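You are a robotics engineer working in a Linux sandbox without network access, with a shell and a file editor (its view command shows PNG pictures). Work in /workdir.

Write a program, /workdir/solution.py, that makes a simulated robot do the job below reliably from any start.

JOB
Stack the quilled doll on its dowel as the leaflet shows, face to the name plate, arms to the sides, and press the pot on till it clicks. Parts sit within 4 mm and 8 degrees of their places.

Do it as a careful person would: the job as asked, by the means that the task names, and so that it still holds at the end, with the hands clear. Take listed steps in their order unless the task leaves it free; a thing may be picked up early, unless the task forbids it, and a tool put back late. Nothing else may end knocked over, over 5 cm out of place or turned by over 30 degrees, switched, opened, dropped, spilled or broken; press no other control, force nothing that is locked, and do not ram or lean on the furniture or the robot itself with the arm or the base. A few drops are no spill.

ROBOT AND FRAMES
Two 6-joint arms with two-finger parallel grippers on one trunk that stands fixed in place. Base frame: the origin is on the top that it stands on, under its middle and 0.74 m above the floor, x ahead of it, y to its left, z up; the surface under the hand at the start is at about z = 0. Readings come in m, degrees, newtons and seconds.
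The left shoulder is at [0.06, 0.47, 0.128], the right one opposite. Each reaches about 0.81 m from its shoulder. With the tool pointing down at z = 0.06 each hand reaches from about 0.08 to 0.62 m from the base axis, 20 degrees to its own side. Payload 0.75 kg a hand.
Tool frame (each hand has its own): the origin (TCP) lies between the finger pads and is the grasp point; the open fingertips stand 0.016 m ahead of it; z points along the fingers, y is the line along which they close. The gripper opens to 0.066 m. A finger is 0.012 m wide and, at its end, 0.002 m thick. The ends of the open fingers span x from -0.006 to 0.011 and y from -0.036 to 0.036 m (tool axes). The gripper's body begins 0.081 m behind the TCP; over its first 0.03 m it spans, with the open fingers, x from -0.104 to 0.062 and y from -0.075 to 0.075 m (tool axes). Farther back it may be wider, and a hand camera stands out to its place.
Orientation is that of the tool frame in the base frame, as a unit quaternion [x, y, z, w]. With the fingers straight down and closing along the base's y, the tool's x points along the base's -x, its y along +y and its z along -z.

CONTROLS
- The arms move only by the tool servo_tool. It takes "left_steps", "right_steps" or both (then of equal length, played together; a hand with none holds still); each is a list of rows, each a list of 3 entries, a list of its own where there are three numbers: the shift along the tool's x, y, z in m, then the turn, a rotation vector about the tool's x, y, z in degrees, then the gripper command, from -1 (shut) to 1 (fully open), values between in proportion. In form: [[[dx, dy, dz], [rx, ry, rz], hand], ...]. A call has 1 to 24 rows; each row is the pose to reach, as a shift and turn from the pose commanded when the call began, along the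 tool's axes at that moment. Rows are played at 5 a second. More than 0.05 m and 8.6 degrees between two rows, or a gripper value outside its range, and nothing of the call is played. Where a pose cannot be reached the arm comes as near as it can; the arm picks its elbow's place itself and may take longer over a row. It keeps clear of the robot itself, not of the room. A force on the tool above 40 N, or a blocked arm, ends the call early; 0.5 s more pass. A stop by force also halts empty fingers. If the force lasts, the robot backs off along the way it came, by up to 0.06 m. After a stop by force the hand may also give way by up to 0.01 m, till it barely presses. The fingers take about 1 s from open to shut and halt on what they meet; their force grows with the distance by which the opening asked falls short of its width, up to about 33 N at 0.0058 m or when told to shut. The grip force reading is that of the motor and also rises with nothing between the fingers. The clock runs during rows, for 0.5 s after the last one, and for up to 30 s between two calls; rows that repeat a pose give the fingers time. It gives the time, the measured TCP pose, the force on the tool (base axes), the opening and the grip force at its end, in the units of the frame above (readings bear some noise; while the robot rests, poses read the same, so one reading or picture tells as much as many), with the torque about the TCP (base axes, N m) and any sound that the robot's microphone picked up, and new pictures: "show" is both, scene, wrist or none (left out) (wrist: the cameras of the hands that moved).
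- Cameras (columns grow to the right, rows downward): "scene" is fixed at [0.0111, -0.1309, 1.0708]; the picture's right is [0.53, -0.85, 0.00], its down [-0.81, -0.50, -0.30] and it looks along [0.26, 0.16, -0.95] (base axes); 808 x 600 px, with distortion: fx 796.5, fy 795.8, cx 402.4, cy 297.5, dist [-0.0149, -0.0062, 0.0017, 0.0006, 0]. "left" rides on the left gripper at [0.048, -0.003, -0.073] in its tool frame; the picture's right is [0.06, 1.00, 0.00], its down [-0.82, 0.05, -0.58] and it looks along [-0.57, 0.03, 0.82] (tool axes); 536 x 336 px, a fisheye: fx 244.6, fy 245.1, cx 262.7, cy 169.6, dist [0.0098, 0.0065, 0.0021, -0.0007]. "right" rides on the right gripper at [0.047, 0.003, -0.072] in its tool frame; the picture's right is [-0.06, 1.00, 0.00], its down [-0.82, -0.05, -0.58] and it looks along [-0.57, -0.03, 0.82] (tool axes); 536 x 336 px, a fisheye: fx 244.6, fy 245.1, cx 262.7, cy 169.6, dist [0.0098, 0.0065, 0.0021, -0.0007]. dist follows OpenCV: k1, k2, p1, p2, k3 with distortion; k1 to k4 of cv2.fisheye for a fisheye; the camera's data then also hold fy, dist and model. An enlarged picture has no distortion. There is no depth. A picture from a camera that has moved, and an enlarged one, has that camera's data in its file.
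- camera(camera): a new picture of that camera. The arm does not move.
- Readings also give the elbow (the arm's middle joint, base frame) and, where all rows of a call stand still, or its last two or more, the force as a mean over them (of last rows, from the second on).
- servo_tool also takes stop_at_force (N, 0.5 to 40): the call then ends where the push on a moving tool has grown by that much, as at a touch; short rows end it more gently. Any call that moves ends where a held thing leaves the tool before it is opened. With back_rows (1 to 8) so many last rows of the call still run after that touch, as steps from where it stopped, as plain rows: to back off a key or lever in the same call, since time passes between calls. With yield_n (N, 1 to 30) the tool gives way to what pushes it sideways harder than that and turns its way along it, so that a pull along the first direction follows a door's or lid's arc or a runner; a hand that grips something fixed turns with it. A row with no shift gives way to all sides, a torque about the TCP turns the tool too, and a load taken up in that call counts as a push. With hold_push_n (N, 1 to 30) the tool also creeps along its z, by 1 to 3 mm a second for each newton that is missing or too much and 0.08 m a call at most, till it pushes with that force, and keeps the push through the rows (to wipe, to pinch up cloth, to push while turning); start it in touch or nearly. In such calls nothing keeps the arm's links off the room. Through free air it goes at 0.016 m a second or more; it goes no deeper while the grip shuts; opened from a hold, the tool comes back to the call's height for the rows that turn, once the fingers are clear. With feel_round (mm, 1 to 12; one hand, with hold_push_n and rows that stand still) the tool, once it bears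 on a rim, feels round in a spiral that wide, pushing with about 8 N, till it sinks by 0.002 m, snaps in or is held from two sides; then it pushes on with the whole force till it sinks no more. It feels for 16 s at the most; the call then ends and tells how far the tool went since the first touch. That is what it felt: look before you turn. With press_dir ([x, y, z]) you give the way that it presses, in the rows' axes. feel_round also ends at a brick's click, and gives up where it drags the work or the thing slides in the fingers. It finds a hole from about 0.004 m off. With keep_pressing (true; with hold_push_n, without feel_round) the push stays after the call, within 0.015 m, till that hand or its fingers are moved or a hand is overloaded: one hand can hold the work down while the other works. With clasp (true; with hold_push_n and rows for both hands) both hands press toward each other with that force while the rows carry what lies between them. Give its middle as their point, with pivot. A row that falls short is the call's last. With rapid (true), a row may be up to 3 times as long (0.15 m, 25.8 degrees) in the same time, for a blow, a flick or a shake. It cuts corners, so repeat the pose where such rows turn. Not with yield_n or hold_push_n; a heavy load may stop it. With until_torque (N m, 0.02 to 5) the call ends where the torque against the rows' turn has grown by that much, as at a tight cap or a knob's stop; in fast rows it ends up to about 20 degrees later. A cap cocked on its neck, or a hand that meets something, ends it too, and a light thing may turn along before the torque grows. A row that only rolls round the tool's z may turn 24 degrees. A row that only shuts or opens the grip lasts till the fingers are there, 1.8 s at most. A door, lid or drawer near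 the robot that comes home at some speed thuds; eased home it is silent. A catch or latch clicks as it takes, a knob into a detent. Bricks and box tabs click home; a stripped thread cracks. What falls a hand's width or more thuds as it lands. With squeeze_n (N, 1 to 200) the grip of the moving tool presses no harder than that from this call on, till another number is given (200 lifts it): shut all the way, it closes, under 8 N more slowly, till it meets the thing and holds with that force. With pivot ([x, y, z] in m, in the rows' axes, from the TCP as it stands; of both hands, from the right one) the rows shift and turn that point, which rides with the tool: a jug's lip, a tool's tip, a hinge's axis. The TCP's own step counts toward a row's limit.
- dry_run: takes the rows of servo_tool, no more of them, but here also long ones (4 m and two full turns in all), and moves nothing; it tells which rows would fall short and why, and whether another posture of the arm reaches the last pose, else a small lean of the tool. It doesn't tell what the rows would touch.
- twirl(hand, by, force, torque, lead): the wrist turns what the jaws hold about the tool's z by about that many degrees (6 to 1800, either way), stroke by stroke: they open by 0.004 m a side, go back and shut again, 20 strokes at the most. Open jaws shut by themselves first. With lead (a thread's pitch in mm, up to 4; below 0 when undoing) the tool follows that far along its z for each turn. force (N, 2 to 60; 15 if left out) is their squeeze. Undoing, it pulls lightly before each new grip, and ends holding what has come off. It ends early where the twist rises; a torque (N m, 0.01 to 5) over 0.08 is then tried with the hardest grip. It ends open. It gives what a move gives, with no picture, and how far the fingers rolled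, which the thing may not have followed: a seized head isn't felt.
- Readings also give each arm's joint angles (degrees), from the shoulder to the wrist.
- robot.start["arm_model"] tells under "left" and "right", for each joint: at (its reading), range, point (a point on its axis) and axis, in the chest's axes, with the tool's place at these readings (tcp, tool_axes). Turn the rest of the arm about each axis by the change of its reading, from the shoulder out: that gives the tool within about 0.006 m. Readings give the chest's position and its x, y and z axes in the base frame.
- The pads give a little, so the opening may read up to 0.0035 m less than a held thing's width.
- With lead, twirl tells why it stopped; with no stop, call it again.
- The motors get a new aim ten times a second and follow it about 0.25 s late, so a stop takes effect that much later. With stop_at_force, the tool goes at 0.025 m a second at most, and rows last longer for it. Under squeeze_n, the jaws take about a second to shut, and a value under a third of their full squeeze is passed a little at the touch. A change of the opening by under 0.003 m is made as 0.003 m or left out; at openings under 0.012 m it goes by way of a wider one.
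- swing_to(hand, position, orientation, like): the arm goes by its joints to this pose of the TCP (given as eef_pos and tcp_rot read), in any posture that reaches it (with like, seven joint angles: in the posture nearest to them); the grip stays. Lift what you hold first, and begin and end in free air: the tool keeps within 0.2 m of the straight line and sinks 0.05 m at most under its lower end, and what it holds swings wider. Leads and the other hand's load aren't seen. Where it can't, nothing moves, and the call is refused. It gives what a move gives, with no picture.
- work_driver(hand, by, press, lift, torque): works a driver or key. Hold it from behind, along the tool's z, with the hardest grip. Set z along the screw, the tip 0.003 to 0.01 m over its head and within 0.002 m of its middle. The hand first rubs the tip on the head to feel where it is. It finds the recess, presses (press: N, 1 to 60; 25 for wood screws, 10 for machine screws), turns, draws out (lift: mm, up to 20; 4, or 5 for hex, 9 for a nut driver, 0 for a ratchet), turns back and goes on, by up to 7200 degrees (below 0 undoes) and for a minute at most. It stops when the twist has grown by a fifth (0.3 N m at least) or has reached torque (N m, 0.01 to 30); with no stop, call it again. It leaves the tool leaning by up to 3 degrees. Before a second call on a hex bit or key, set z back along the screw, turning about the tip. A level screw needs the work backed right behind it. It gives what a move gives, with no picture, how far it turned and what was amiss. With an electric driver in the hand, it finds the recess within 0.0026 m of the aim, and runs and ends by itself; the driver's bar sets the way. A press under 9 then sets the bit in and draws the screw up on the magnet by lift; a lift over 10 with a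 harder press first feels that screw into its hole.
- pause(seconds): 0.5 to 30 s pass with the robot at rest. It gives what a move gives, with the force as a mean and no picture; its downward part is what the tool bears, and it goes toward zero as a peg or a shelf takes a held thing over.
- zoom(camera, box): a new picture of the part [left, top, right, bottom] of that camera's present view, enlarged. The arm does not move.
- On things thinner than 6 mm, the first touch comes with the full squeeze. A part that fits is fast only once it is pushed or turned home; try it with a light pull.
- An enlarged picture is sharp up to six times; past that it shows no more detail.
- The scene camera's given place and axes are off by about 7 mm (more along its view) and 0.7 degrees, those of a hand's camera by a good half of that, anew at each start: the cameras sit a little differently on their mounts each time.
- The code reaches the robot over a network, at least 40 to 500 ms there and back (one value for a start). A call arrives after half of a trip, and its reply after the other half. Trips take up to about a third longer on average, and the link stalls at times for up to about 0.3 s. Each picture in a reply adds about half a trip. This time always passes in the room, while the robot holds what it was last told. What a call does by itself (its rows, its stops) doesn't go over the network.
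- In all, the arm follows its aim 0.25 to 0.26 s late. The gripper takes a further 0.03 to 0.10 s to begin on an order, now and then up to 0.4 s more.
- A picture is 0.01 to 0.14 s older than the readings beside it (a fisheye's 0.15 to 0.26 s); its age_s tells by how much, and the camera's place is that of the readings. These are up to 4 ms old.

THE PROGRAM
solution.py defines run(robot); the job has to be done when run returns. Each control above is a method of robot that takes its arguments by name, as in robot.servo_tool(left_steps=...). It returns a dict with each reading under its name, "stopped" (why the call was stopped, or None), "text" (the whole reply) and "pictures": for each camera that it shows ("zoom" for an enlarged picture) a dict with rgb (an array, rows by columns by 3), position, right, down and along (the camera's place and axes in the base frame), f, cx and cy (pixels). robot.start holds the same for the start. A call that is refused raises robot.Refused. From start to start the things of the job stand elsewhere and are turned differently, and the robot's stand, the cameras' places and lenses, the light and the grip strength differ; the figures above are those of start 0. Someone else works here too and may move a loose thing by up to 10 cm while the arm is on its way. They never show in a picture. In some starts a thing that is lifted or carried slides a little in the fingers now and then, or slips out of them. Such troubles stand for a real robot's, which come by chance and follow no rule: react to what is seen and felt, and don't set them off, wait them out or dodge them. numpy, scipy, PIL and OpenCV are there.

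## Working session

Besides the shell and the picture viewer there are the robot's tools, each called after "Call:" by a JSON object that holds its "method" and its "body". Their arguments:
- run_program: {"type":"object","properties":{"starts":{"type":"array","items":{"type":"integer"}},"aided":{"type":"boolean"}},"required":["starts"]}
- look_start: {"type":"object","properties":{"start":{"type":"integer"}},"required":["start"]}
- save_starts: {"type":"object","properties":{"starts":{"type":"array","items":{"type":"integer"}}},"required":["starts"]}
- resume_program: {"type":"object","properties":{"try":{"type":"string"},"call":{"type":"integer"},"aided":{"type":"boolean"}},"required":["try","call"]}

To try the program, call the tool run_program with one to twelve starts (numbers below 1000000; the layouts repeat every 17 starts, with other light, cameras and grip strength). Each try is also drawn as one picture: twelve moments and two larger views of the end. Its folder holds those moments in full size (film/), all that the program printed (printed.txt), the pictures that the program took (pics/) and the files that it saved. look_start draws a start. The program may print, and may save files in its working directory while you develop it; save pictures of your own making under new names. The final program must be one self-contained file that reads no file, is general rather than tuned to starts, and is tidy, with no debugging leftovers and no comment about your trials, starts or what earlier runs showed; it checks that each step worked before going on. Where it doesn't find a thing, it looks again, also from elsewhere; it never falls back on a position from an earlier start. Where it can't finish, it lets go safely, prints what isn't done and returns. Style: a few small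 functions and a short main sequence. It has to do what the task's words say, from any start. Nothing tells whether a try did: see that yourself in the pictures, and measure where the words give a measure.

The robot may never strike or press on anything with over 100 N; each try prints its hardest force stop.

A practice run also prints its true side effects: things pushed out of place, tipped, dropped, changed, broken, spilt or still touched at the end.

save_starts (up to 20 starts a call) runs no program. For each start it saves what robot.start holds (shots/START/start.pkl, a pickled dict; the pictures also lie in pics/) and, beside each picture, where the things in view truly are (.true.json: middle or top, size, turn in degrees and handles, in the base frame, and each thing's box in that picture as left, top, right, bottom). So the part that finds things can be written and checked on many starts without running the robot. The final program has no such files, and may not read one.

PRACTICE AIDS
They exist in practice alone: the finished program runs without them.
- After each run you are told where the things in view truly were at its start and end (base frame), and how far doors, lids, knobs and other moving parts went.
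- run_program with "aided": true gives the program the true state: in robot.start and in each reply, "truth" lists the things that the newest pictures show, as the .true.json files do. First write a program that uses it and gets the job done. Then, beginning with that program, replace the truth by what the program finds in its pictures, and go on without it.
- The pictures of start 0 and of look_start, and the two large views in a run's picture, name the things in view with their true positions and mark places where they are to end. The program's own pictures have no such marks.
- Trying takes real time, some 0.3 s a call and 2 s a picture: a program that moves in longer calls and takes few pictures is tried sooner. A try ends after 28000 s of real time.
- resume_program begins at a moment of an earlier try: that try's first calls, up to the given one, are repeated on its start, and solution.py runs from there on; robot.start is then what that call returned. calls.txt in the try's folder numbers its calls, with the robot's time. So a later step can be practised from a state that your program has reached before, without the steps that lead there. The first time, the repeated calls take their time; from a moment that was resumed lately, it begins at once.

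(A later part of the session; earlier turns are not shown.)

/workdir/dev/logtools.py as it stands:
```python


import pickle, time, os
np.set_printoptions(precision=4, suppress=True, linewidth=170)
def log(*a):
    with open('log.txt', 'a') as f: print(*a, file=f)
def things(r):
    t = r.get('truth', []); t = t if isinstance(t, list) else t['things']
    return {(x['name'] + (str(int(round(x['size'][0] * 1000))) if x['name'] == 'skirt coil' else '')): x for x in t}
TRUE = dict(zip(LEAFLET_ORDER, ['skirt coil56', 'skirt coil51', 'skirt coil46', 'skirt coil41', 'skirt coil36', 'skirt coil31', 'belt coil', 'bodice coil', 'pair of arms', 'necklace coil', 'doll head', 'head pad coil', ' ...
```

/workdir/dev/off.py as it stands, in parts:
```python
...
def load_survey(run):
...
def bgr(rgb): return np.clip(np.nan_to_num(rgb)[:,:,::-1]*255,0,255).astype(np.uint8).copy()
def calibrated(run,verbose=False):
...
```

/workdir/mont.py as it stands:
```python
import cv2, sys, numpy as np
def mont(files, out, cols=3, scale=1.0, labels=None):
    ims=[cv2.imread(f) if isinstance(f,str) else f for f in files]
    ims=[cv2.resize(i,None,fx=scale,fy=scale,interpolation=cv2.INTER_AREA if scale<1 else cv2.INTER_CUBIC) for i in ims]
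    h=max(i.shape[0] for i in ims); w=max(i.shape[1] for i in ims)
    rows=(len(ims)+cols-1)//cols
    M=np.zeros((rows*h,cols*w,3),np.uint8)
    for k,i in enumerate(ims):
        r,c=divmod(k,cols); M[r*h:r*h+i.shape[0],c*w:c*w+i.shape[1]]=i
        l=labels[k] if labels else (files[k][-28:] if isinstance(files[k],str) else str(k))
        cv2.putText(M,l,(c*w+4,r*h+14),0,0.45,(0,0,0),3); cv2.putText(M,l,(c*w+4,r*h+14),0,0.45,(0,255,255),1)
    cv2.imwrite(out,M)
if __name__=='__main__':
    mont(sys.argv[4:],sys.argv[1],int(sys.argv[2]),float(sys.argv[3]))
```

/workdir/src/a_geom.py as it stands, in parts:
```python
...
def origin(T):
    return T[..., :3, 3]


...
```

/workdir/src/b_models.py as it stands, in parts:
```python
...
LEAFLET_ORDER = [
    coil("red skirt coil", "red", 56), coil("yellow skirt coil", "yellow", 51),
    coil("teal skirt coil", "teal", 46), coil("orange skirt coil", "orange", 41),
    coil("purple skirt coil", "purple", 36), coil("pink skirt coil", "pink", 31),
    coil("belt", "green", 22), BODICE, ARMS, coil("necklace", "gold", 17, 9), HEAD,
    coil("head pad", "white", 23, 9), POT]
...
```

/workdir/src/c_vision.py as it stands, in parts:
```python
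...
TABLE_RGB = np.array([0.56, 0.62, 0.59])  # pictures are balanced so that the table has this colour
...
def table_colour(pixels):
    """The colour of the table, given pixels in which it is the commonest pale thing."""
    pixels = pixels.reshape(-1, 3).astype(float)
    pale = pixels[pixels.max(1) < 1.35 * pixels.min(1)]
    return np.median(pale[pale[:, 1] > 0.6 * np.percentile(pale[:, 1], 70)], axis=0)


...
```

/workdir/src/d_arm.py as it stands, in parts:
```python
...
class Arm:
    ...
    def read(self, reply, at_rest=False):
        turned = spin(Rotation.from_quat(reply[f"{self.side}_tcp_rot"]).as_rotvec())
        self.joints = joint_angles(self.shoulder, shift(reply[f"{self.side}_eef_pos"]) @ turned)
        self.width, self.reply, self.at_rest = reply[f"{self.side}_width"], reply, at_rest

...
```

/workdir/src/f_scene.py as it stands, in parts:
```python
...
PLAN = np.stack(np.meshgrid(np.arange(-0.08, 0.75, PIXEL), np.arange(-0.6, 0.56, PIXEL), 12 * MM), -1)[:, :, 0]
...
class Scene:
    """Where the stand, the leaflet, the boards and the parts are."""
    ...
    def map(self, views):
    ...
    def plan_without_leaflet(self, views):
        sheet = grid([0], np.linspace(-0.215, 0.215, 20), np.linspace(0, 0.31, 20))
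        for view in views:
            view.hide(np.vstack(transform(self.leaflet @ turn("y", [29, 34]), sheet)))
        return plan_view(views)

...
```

```bash
cd /workdir && grep -v "joints allow" runs/014_start13/log.txt | head -110 | cut -c1-200; python mont.py v/a.png 3 0.8 runs/014_start13/o_0197*.jpg runs/014_start13/o_0192*.jpg runs/014_start13/o_0084_plan.jpg; ls runs/014_start13/film
```

```text
1      line z250.0 err [1.6 1.2 3.6] F [5.1, -3.3, 3.7] 0.066
2      line z250.0 err [ 1.4 -1.4  5.3] F [6.1, 3.0, 4.6] 0.066
cal [-1.5 -0.1  0.   4.5  0.8 -0.1] [-3.3 -1.7  8.5] [2.  0.5 0.8]
cal [ 2.4  0.2 -0.2 -5.2 -1.   4.8] [3.5 6.4 5.7] [3.6 0.2 0.4]
84 map leaflet (435.5 38.7 0.0) t0.0 y2.0 stand (262.0 -61.5 0.0) t0.0 y-171.0 {'red': [[190, 284]], 'yellow': [[221, 64]], 'teal': [[320, 263]], 'orange': [[76, 106]], 'purple': [[283, 178]], 'pink':
92   examine (188.8 286.1 5.2) t0.3 y-0.0 share 0.94 [192 282   5] t0 y-94
92 PLAN red skirt coil cost 2.23 left tilt 42 heading 150 [-44.  20. 118. -15.  81. -10.]
96   pick_up (188.5 286.5 4.7) t0.3 y-0.0 share 0.95 [192 282   5] t0 y-94
97      line z27.2 err [-0.1 -0.3 -1.2] F [1.3, -1.3, 3.6] 0.066
98      line z15.2 err [-0.1 -0.1  0.4] F [1.3, -1.3, 3.9] 0.066
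100      line z54.8 err [ 1.5 -2.  -0.5] F [-0.3, 0.2, -5.6] 0.0549
102   measure_hold (189.7 284.6 44.9) t0.9 y-0.1 share 0.92 [194 280  45] t1 y-94
      hold [-2.4  0.1 11.9] axis [42.4 -0.2] w 0.0549 14.5
107   measure_hold (318.6 -82.5 200.3) t0.3 y-171.1 share 0.93 [322 -86 200] t0 y95
      hold [-2.5  0.1 11.9] axis [42.1 -0.2] w 0.0549 15.2
108   stand (260.0 -62.4 0.0) t0.0 y-172.3 tilt 0.1 share 0.84 [264 -66  90] t0 y-172
109      line z208.5 err [ 0.  -1.1 -5.2] F [3.3, -16.5, 1.7] 0.0549
110      line z208.5 err [0.2 0.6 1.4] F [0.9, 1.0, -5.3] 0.0549
111      line z208.5 err [-0.1 -0.7 -0.5] F [3.7, -17.4, 2.3] 0.0549
113   measure_hold (260.4 -62.0 197.8) t0.2 y-172.5 share 0.94 [264 -66 198] t0 y93
      hold [-2.5  0.1 11.9] axis [42.1 -0.2] w 0.0549 15.3
114      line z197.0 err [-1.4  0.3 -0.5] F [2.0, -14.5, 1.8] 0.0549
115      line z197.0 err [0.2 0.5 1.4] F [-2.4, 8.5, -4.4] 0.0549
116      line z197.0 err [0.5 0.7 1.6] F [-0.7, 10.8, -4.3] 0.0549
117      line z197.0 err [0.9 0.2 2.2] F [-0.2, 13.0, -4.3] 0.0549
118      line z197.0 err [ 0.3 -0.5  1.5] F [1.1, -7.7, 3.1] 0.0549
119      line z197.0 err [-0.  -0.3 -0.4] F [1.8, -8.8, 3.8] 0.0549
120      line z192.5 err [-0.6  0.  -1.1] F [1.7, -11.1, 2.5] 0.0549
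121      line z187.5 err [-1.2 -0.4 -0.2] F [1.4, -10.6, 3.0] 0.0549
123   measure_hold (259.9 -61.9 177.1) t0.4 y-173.2 share 0.88 [264 -66 177] t0 y92
      hold [-2.5  0.1 11.9] axis [42.3 -0.2] w 0.0549 14.6
124      line z173.9 err [-0.8 -0.6 -0. ] F [-0.2, -1.7, 4.7] 0.0549
125      line z160.4 err [-0.4 -0.7  1.8] F [-0.3, -2.2, 5.9] 0.0549
126      line z146.8 err [-0.3 -0.8  1.5] F [-0.4, -2.8, 4.5] 0.0549
127      line z133.3 err [-0.1 -0.5  0.3] F [0.4, -2.5, 4.7] 0.0549
128      line z119.7 err [-0.3 -0.3  0.5] F [-0.5, -3.6, 4.8] 0.0549
129      line z106.2 err [-0.4 -0.3  0.9] F [-0.3, -3.3, 4.4] 0.0549
130      line z92.6 err [-0.5  0.3  0.1] F [-1.1, -5.0, 5.2] 0.0549
131      line z79.1 err [ 0.   0.2 -1.8] F [-1.1, -4.2, 4.1] 0.0549
132      line z65.6 err [-0.   0.1 -0.5] F [-0.4, -1.1, 4.4] 0.0549
133      line z52.0 err [0.1 0.2 0.3] F [-0.7, -2.6, 4.7] 0.0549
134      line z38.5 err [0.3 0.1 0.5] F [-0.1, -0.4, 4.7] 0.0549
136      line z219.5 err [ 1.4 -5.  -7.7] F [-1.5, 1.9, -5.5] 0.0639
138   thread_on (261.0 -61.4 29.5) t0.9 y-172.3 share 0.66 [264 -65  29] t0 y94
142   examine (222.0 66.1 13.3) t1.5 y-0.0 share 0.91 [225  62  13] t0 y-180
142 PLAN yellow skirt coil cost 1.75 left tilt 49 heading 40 [-84.  43.  78.  34.  91.  43.]
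146   pick_up (222.2 66.8 12.8) t0.4 y-0.0 share 0.89 [225  62  13] t0 y-180
147      line z34.2 err [ 0.2 -0.5 -1.1] F [0.3, -2.0, 2.4] 0.0639
148      line z22.2 err [ 0.1  0.1 -0.2] F [1.1, -2.7, 3.8] 0.0639
150      line z61.6 err [-0.6 -1.9 -5.4] F [-0.1, 0.1, -6.0] 0.0502
152   measure_hold (221.3 66.2 47.7) t1.8 y0.5 share 0.85 [224  61  48] t2 y-180
      hold [-2.7  0.2 11.4] axis [49.   0.5] w 0.0502 13.6
157   measure_hold (253.5 -116.5 221.0) t0.1 y-161.8 share 0.91 [ 258 -120  221] t0 y18
      hold [-2.9  0.1 11.5] axis [49.   0.5] w 0.0502 14.2
158   stand (259.3 -62.4 0.0) t0.0 y-172.9 tilt 0.1 share 0.84 [264 -66  90] t0 y-172
159      line z207.7 err [-1.  -1.3 -4.9] F [9.6, -14.0, 1.5] 0.0502
160      line z207.7 err [-0.1 -0.5 -0.4] F [6.8, -11.2, 0.2] 0.0502
162   measure_hold (259.6 -63.0 198.3) t0.2 y-162.7 share 0.91 [264 -66 198] t0 y17
      hold [-2.9  0.1 11.4] axis [49.   0.5] w 0.0502 13.7
163      line z196.2 err [1.1 0.2 0.6] F [6.8, -9.6, 2.5] 0.0502
164      line z196.2 err [ 0.8  1.  -0.2] F [11.3, -12.4, 0.5] 0.0502
165      line z196.2 err [-0.8 -0.1  0.8] F [-3.8, 7.6, -3.4] 0.0502
166      line z196.2 err [-1.6 -0.1  2.5] F [-6.5, 6.6, -1.2] 0.0502
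167      line z196.2 err [-0.3 -0.5  2.4] F [-8.9, 10.1, -2.4] 0.0502
168      line z196.2 err [ 0.5  0.7 -0.8] F [5.3, -8.2, 2.7] 0.0502
169      line z196.2 err [1.5 0.1 1.8] F [-8.4, 12.4, -3.4] 0.0502
170      line z196.2 err [ 0.2  0.3 -1.2] F [6.8, -8.7, 1.7] 0.0502
171      line z196.2 err [-0.5 -0.  -0.5] F [-5.9, 8.3, -2.5] 0.0502
172      line z191.7 err [-0.8  0.2  0. ] F [1.0, -1.8, 4.2] 0.0502
173      line z186.7 err [-0.3  0.1  0.3] F [1.2, -1.1, 4.7] 0.0502
175   measure_hold (259.8 -62.9 177.3) t0.7 y-162.8 share 0.86 [264 -66 177] t0 y17
      hold [-2.9  0.1 11.4] axis [49.1  0.6] w 0.0502 13.9
176      line z172.9 err [-0.3 -0.4  3. ] F [0.1, 0.5, 6.1] 0.0502
177      line z159.1 err [-0.1  0.2 -1.8] F [1.3, 0.9, 5.1] 0.0502
178      line z145.4 err [-0.4 -0.2  0.8] F [-0.3, -1.4, 4.4] 0.0502
179      line z131.6 err [-0.2 -0.3 -0.3] F [-0.6, 1.2, 5.3] 0.0502
180      line z117.9 err [ 0.2 -0.  -1.1] F [1.3, -1.8, 4.0] 0.0502
181      line z104.1 err [ 0.1 -0.2  0.3] F [1.2, 0.1, 5.2] 0.0502
182      line z90.3 err [-0.  -0.3  0.4] F [0.8, 0.6, 4.0] 0.0502
183      line z76.6 err [-0.7 -0.4 -1.3] F [-0.9, 0.5, 3.1] 0.0502
184      line z62.8 err [ 0.3 -0.3  1.1] F [0.1, -1.8, 4.2] 0.0502
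186      line z218.6 err [ 2.4 -2.9 -5.4] F [1.3, -0.1, -4.9] 0.0592
188   thread_on (260.0 -62.7 39.8) t0.7 y-172.9 share 0.69 [264 -66  39] t0 y16
192   examine (321.2 264.2 5.2) t2.2 y0.0 share 0.91 [324 261   5] t0 y61
192 PLAN teal skirt coil cost 1.96 left tilt 49 heading 10 [-64.  10. 142.  75.  45.  37.]
197   pick_up (321.7 265.0 5.5) t0.2 y0.0 share 0.93 [324 261   5] t0 y61
198      line z27.0 err [ 0.5 -1.5  0.4] F [-1.1, 5.5, 3.3] 0.0592
199      line z27.0 err [-0.3 -0.9 -0.1] F [4.0, -6.1, -5.2] 0.0592
200      line z15.0 err [-0.4 -0.6  2.2] F [-2.3, 0.0, 16.8] 0.0592
201      line z15.0 err [ 0.1 -2.   2.3] F [-4.8, 2.4, 26.7] 0.0592
202 !! line the left arm stopped in row 1 (left hand): the force on the tool passed its limit at 40 N (the readings are from after the stop); the commanded pose is now the measured one
Traceback (most recent call last):
  File "solution.py", line 1182, in run
    try: _run(Spy())
         ~~~~^^^^^^^
  File "solution.py", line 1108, in run
    pick_up(scene, arm, part, pose, grip)
    ~~~~~~~^^^^^^^^^^^^^^^^^^^^^^^^^^^^^^
  File "solution.py", line 1140, in g
    try: r = f(*a, **k)
             ~^^^^^^^^^
  File "solution.py", line 1035, in pick_up
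    arm.settle(seen @ grip, MM)
    ~~~~~~~~~~^^^^^^^^^^^^^^^^^
  File "solution.py", line 584, in settle
    self.line(pose, 0.01)
    ~~~~~~~~~^^^^^^^^^^^^
  File "solution.py", line 1140, in g
    try: r = f(*a, **k)
             ~^^^^^^^^^
00_0s.png
01_17s.png
02_33s.png
03_60s.png
04_80s.png
05_99s.png
06_132s.png
07_159s.png
08_190s.png
09_236s.png
10_278s.png
11_326s.png
```

View /workdir/runs/014_start13/film.png

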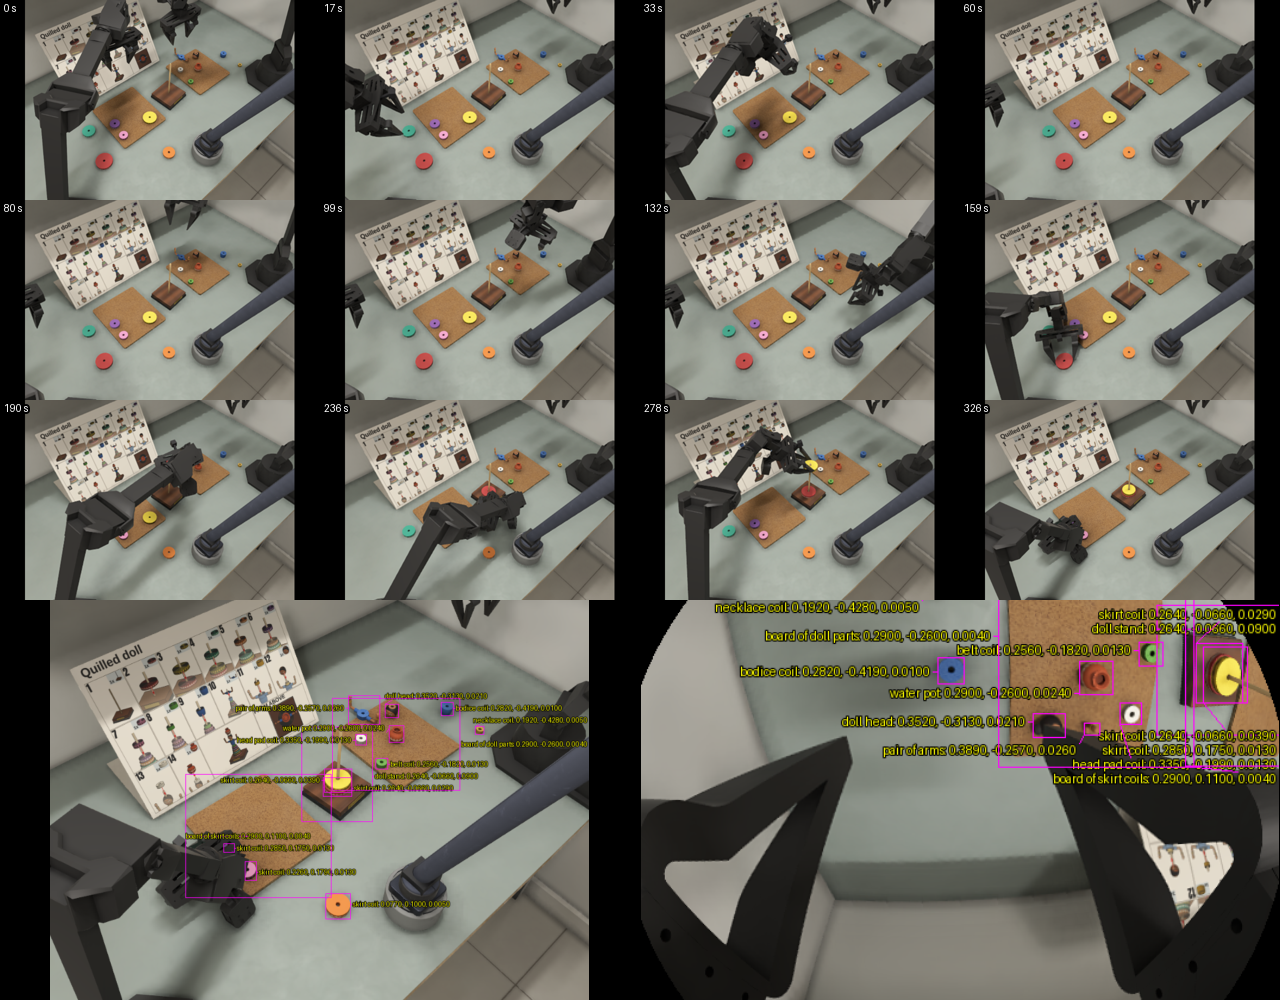

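```bash
cd /workdir && ls shots | head -30; python - <<'E'
import json,glob
for s in range(17):
    T={}
    for f in glob.glob(f'/workdir/shots/{s}/pics/*.true.json')+glob.glob(f'/workdir/shots/{s}/*.true.json'):
        t=json.load(open(f)); t=t if isinstance(t,list) else t['things']
        for x in t: T[x['name']+(str(int(round(x['size'][0]*1000))) if x['name']=='skirt coil' else '')]=x
    print(s,[(k.replace('skirt coil','c'),[int(v*1000) for v in x['centre']],x['tilt']) for k,x in T.items() if x.get('tilt',0)>3 and 'leaflet' not in k])
E
cat dev/t5.py
```

```text
0
1
10
11
12
13
14
15
16
2
3
4
5
6
7
8
9
0 [('c36', [314, -161, 12], 23), ('bodice coil', [399, -381, 13], 81)]
1 []
2 [('bodice coil', [371, -103, 14], 25)]
3 [('c51', [220, 98, 11], 14), ('c31', [445, 117, 11], 23)]
4 [('c51', [128, 99, 11], 15), ('c46', [307, -100, 10], 12), ('belt coil', [227, -109, 10], 32)]
5 []
6 [('c46', [259, 46, 9], 11), ('doll head', [270, -87, 13], 42)]
7 [('head pad coil', [426, -236, 8], 21)]
8 [('c46', [348, 44, 9], 11), ('c41', [119, 197, 9], 13)]
9 []
10 [('c46', [369, 46, 9], 11), ('c41', [173, 164, 10], 15), ('belt coil', [210, -105, 9], 24)]
11 [('bodice coil', [470, -280, 13], 81)]
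12 [('c51', [131, 67, 10], 11), ('pair of arms', [345, -318, 22], 27)]
13 []
14 [('pair of arms', [309, 27, 19], 6), ('doll head', [206, -339, 13], 139)]
15 [('pair of arms', [196, -340, 21], 10), ('head pad coil', [360, -261, 9], 27)]
16 [('c46', [448, 15, 11], 16), ('pair of arms', [474, -277, 22], 29)]
exec(open('/workdir/dev/off.py').read())
ims=[]
for run in sys.argv[1:]:
    arms,views,TH=calibrated(run); sc=Scene(arms); t=time.time(); sc.map(views); print(run,'%.1fs'%(time.time()-t),[(origin(a.tool)*1000).round(1) for a in arms])
    for a in arms: a.joints=a.joints_for(a.home)
    print('  leaflet',origin(sc.leaflet@shift([.0965,0,0]))[:2]-TH['doll leaflet']['centre'][:2],wrap(yaw_of(sc.leaflet)-90-TH['doll leaflet']['yaw']).round(),'stand',origin(sc.stand)[:2]-TH['doll stand']['centre'][:2],wrap(yaw_of(sc.stand)+90-TH['doll stand']['yaw']).round(),len(sc.boards))
    print('  ',{p.colour:[int(1000*np.linalg.norm(origin(T)[:2]-TH[TRUE[p]]['centre'][:2])) for T in sc.loose[p]] for p in LEAFLET_ORDER})
    sc.loose[ARMS]=[shift(np.array(TH[TRUE[ARMS]]['centre'])-[0,0,0.013])@turn('z',TH[TRUE[ARMS]]['yaw']-90)]; sc.loose[BODICE]=[shift(np.array(TH[TRUE[BODICE]]['centre'])+[0,0,0.005])]
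    out=[];t=time.time()
    for p in LEAFLET_ORDER:
        T=sc.loose[p][0] if p.colour=='blue' else shift(TH[TRUE[p]]['centre'])@turn('z',TH[TRUE[p]]['yaw']-90)
        c,a,g=plan_grip(sc,p,T); out.append('%s %s %.1f t%d'%(p.colour,a.side[0],c,np.degrees(np.arctan2(g[2,0],-g[2,2])).round())); sc.stacked.append(p); del sc.loose[p]
    print('  ',' | '.join(out),'%.1fs'%(time.time()-t))
    v=views[3]; im=bgr(v.rgb)
    for y in(-.21,.21):
        for ang,col in((22,(0,0,255)),(30,(255,0,0))):
            for u in v.project(transform(sc.leaflet@turn('y',ang),grid([0],[y],np.arange(0,.31,.02)))): cv2.circle(im,tuple(np.int32(u)),2,col,-1)
    ims.append(im)
mont(ims,'/workdir/v/a.png',3,0.6)
```

```bash
cd /workdir && cat > dev/t6.py <<'E'
exec(open('/workdir/dev/off.py').read())
ims=[]
for run in sys.argv[1:]:
    arms,views,TH=calibrated(run); sc=Scene(arms); sc.map(views); plan=sc.plan_without_leaflet(views)
    print(run,[ (a.gain*255).round(2) for a in arms])
    out=[]
    for p in LEAFLET_ORDER:
        c=np.array(TH[TRUE[p]]['centre']); 
        off=(origin(sc.stand)-TH['doll stand']['centre'])[:2]
        m=np.linalg.norm(PLAN[...,:2]-c[:2]-off,axis=-1)<p.radius*0.7
        hsv=cv2.cvtColor(np.median(plan[m],0)[None,None],cv2.COLOR_RGB2HSV)[0,0]
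        out.append('%s %.0f/%.2f/%.2f'%(p.colour,*hsv))
    print('  ',' | '.join(out)); ims.append(bgr(plan))
mont(ims,'/workdir/v/a.png',3,0.7)
E
python dev/t6.py 012_start6 013_start12 013_start16 013_start2 007_start0 007_start14 2>&1 | grep -v Warn
```

```text
012_start6 [array([0.77, 0.84, 0.86]), array([0.96, 1.14, 1.27])]
   red 1/0.58/0.71 | yellow 69/0.57/0.88 | teal 165/0.58/0.70 | orange 38/0.58/0.81 | purple 270/0.42/0.73 | pink 317/0.24/0.76 | green 105/0.48/0.69 | blue 216/0.57/0.63 | blue 215/0.58/0.67 | gold 46/0.56/0.64 | hair 24/0.33/0.36 | white 148/0.05/0.86 | clay 18/0.65/0.56
013_start12 [array([1.  , 1.06, 1.08]), array([1.07, 1.05, 1.01])]
   red 1/0.58/0.80 | yellow 57/0.63/0.95 | teal 165/0.58/0.65 | orange 28/0.66/0.85 | purple 272/0.41/0.69 | pink 324/0.27/0.80 | green 97/0.52/0.50 | blue 223/0.46/0.48 | blue 217/0.59/0.57 | gold 50/0.47/0.63 | hair 32/0.16/0.19 | white 139/0.07/0.68 | clay 19/0.62/0.47
013_start16 [array([0.85, 0.91, 0.92]), array([0.9 , 0.98, 1.01])]
   red 1/0.58/0.76 | yellow 61/0.58/0.88 | teal 165/0.58/0.66 | orange 30/0.66/0.84 | purple 272/0.41/0.67 | pink 310/0.21/0.83 | green 102/0.48/0.63 | blue 216/0.57/0.53 | blue 212/0.54/0.57 | gold 45/0.56/0.63 | hair 27/0.16/0.15 | white 122/0.05/0.77 | clay 17/0.66/0.54
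013_start2 [array([0.81, 0.81, 0.77]), array([0.82, 0.82, 0.76])]
   red 1/0.56/0.73 | yellow 59/0.50/0.81 | teal 165/0.57/0.67 | orange 30/0.59/0.81 | purple 272/0.40/0.59 | pink 322/0.21/0.79 | green 104/0.46/0.67 | blue 213/0.54/0.69 | blue 213/0.55/0.69 | gold 52/0.39/0.60 | hair 24/0.07/0.17 | white 79/0.06/0.70 | clay 17/0.63/0.51
007_start0 [array([0.82, 0.9 , 0.95]), array([0.91, 0.93, 0.93])]
   red 1/0.57/0.71 | yellow 63/0.57/0.85 | teal 165/0.57/0.71 | orange 30/0.64/0.83 | purple 272/0.40/0.66 | pink 324/0.28/0.73 | green 103/0.50/0.58 | blue 216/0.64/0.59 | blue 215/0.58/0.67 | gold 53/0.42/0.65 | hair 36/0.20/0.19 | white 156/0.05/0.82 | clay 17/0.65/0.52
007_start14 [array([0.91, 0.97, 1.01]), array([0.96, 0.99, 0.99])]
   red 1/0.58/0.75 | yellow 59/0.59/0.92 | teal 165/0.58/0.65 | orange 29/0.66/0.90 | purple 272/0.40/0.70 | pink 318/0.24/0.89 | green 101/0.50/0.59 | blue 215/0.55/0.69 | blue 214/0.57/0.78 | gold 47/0.46/0.69 | hair 28/0.47/0.49 | white 95/0.04/0.78 | clay 16/0.64/0.50
```

View /workdir/v/a.png

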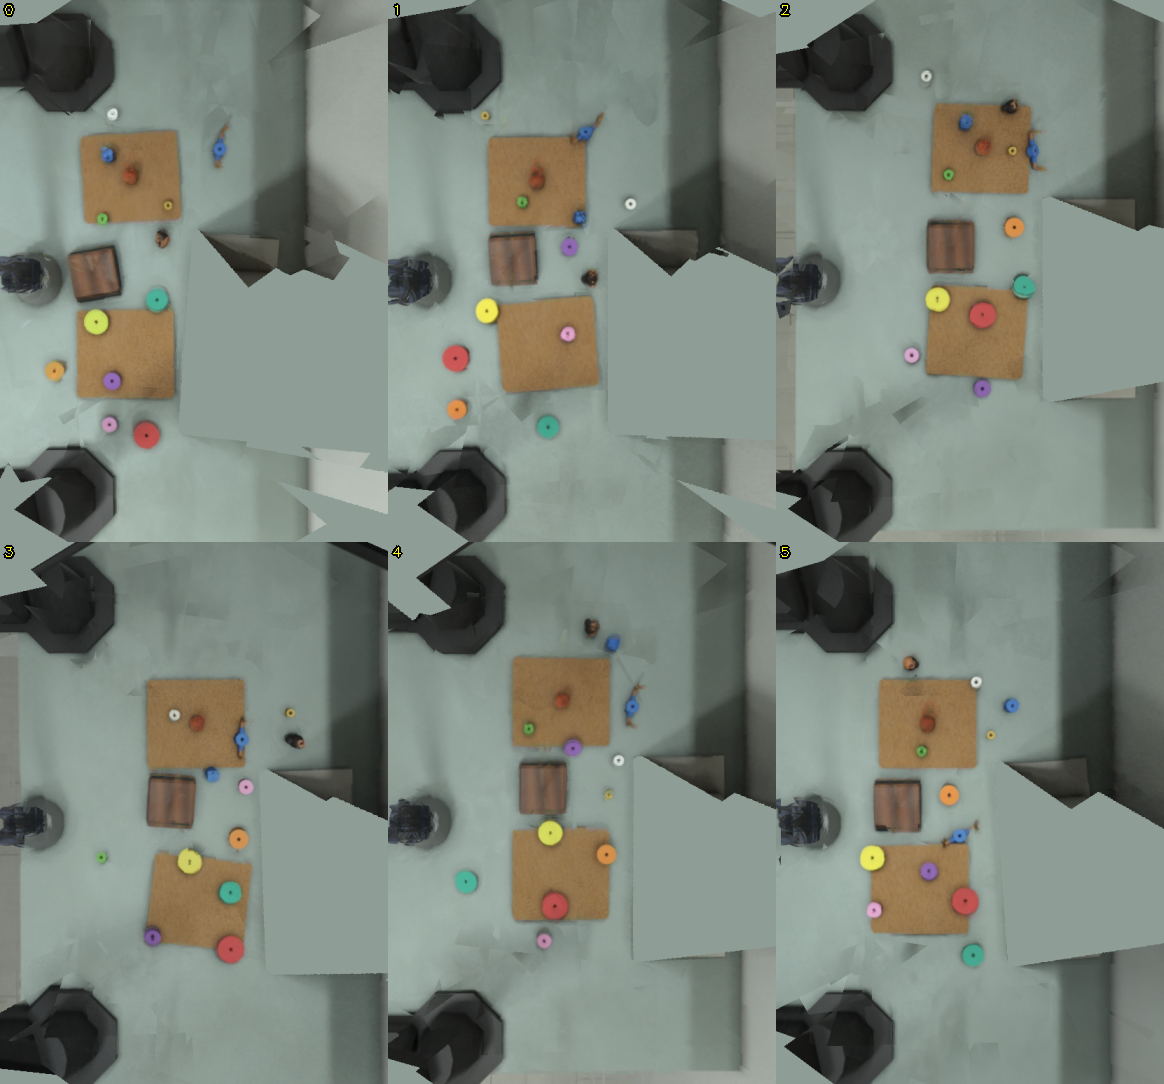

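```bash
cd /workdir && python - <<'E' 2>&1 | grep -v Warn
exec(open('/workdir/dev/off.py').read())
R=[]
for s in range(17):
    st=pickle.load(open(f'shots/{s}/start.pkl','rb'))
    for side in('left','right'):
        R.append(table_colour(st['pictures'][side]['rgb'][:120,150:390]))
R=np.array(R); print(np.c_[R,TABLE_RGB/R*255][np.argsort(R[:,0])].round(2))
shots,TH=load_survey('012_start6')
for a in shots:
    print([table_colour(p['rgb']).astype(int).tolist() for p in shots[a]])
a=list(shots)[0]
mont([p['rgb'][:,:,::-1].copy() for p in shots[a]],'v/a.png',4,0.55)
E
```

```text
[[105.   118.   112.     1.36   1.34   1.34]
 [107.   119.   122.     1.33   1.33   1.23]
 [115.   130.   128.     1.24   1.22   1.18]
 [117.   114.   108.     1.22   1.39   1.39]
 [124.   134.   128.     1.15   1.18   1.18]
 [124.   127.   115.     1.15   1.24   1.31]
 [125.   130.   119.     1.14   1.22   1.26]
 [126.   133.   125.     1.13   1.19   1.2 ]
 [126.   138.   135.     1.13   1.15   1.11]
 [128.   123.   120.     1.12   1.29   1.25]
 [129.   131.   121.     1.11   1.21   1.24]
 [132.   136.   124.     1.08   1.16   1.21]
 [132.   140.   139.     1.08   1.13   1.08]
 [133.   138.   128.     1.07   1.15   1.18]
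 [134.   139.   123.     1.07   1.14   1.22]
 [134.   147.   149.     1.07   1.08   1.01]
 [137.   145.   139.     1.04   1.09   1.08]
 [138.   144.   136.     1.03   1.1    1.11]
 [138.   141.   134.     1.03   1.12   1.12]
 [139.   140.   123.     1.03   1.13   1.22]
 [139.   151.   155.     1.03   1.05   0.97]
 [140.   142.   131.     1.02   1.11   1.15]
 [141.   145.   137.     1.01   1.09   1.1 ]
 [143.   148.   140.     1.     1.07   1.07]
 [144.   155.   148.     0.99   1.02   1.02]
 [146.   137.   116.     0.98   1.15   1.3 ]
 [150.   149.   136.     0.95   1.06   1.11]
 [157.   161.   151.     0.91   0.98   1.  ]
 [157.   167.   166.     0.91   0.95   0.91]
 [163.   166.   148.     0.88   0.95   1.02]
 [164.   165.   162.     0.87   0.96   0.93]
 [171.   177.   172.     0.84   0.89   0.87]
 [177.   182.   176.     0.81   0.87   0.85]
 [198.   190.   171.     0.72   0.83   0.88]]
[[214, 213, 196], [192, 191, 176], [217, 212, 195], [199, 197, 182], [200, 203, 188], [201, 203, 188], [206, 206, 192], [224, 226, 210]]
[[143, 133, 114], [158, 147, 126], [144, 134, 115], [150, 137, 118], [163, 153, 133], [146, 137, 118], [151, 142, 122], [144, 136, 116]]
```

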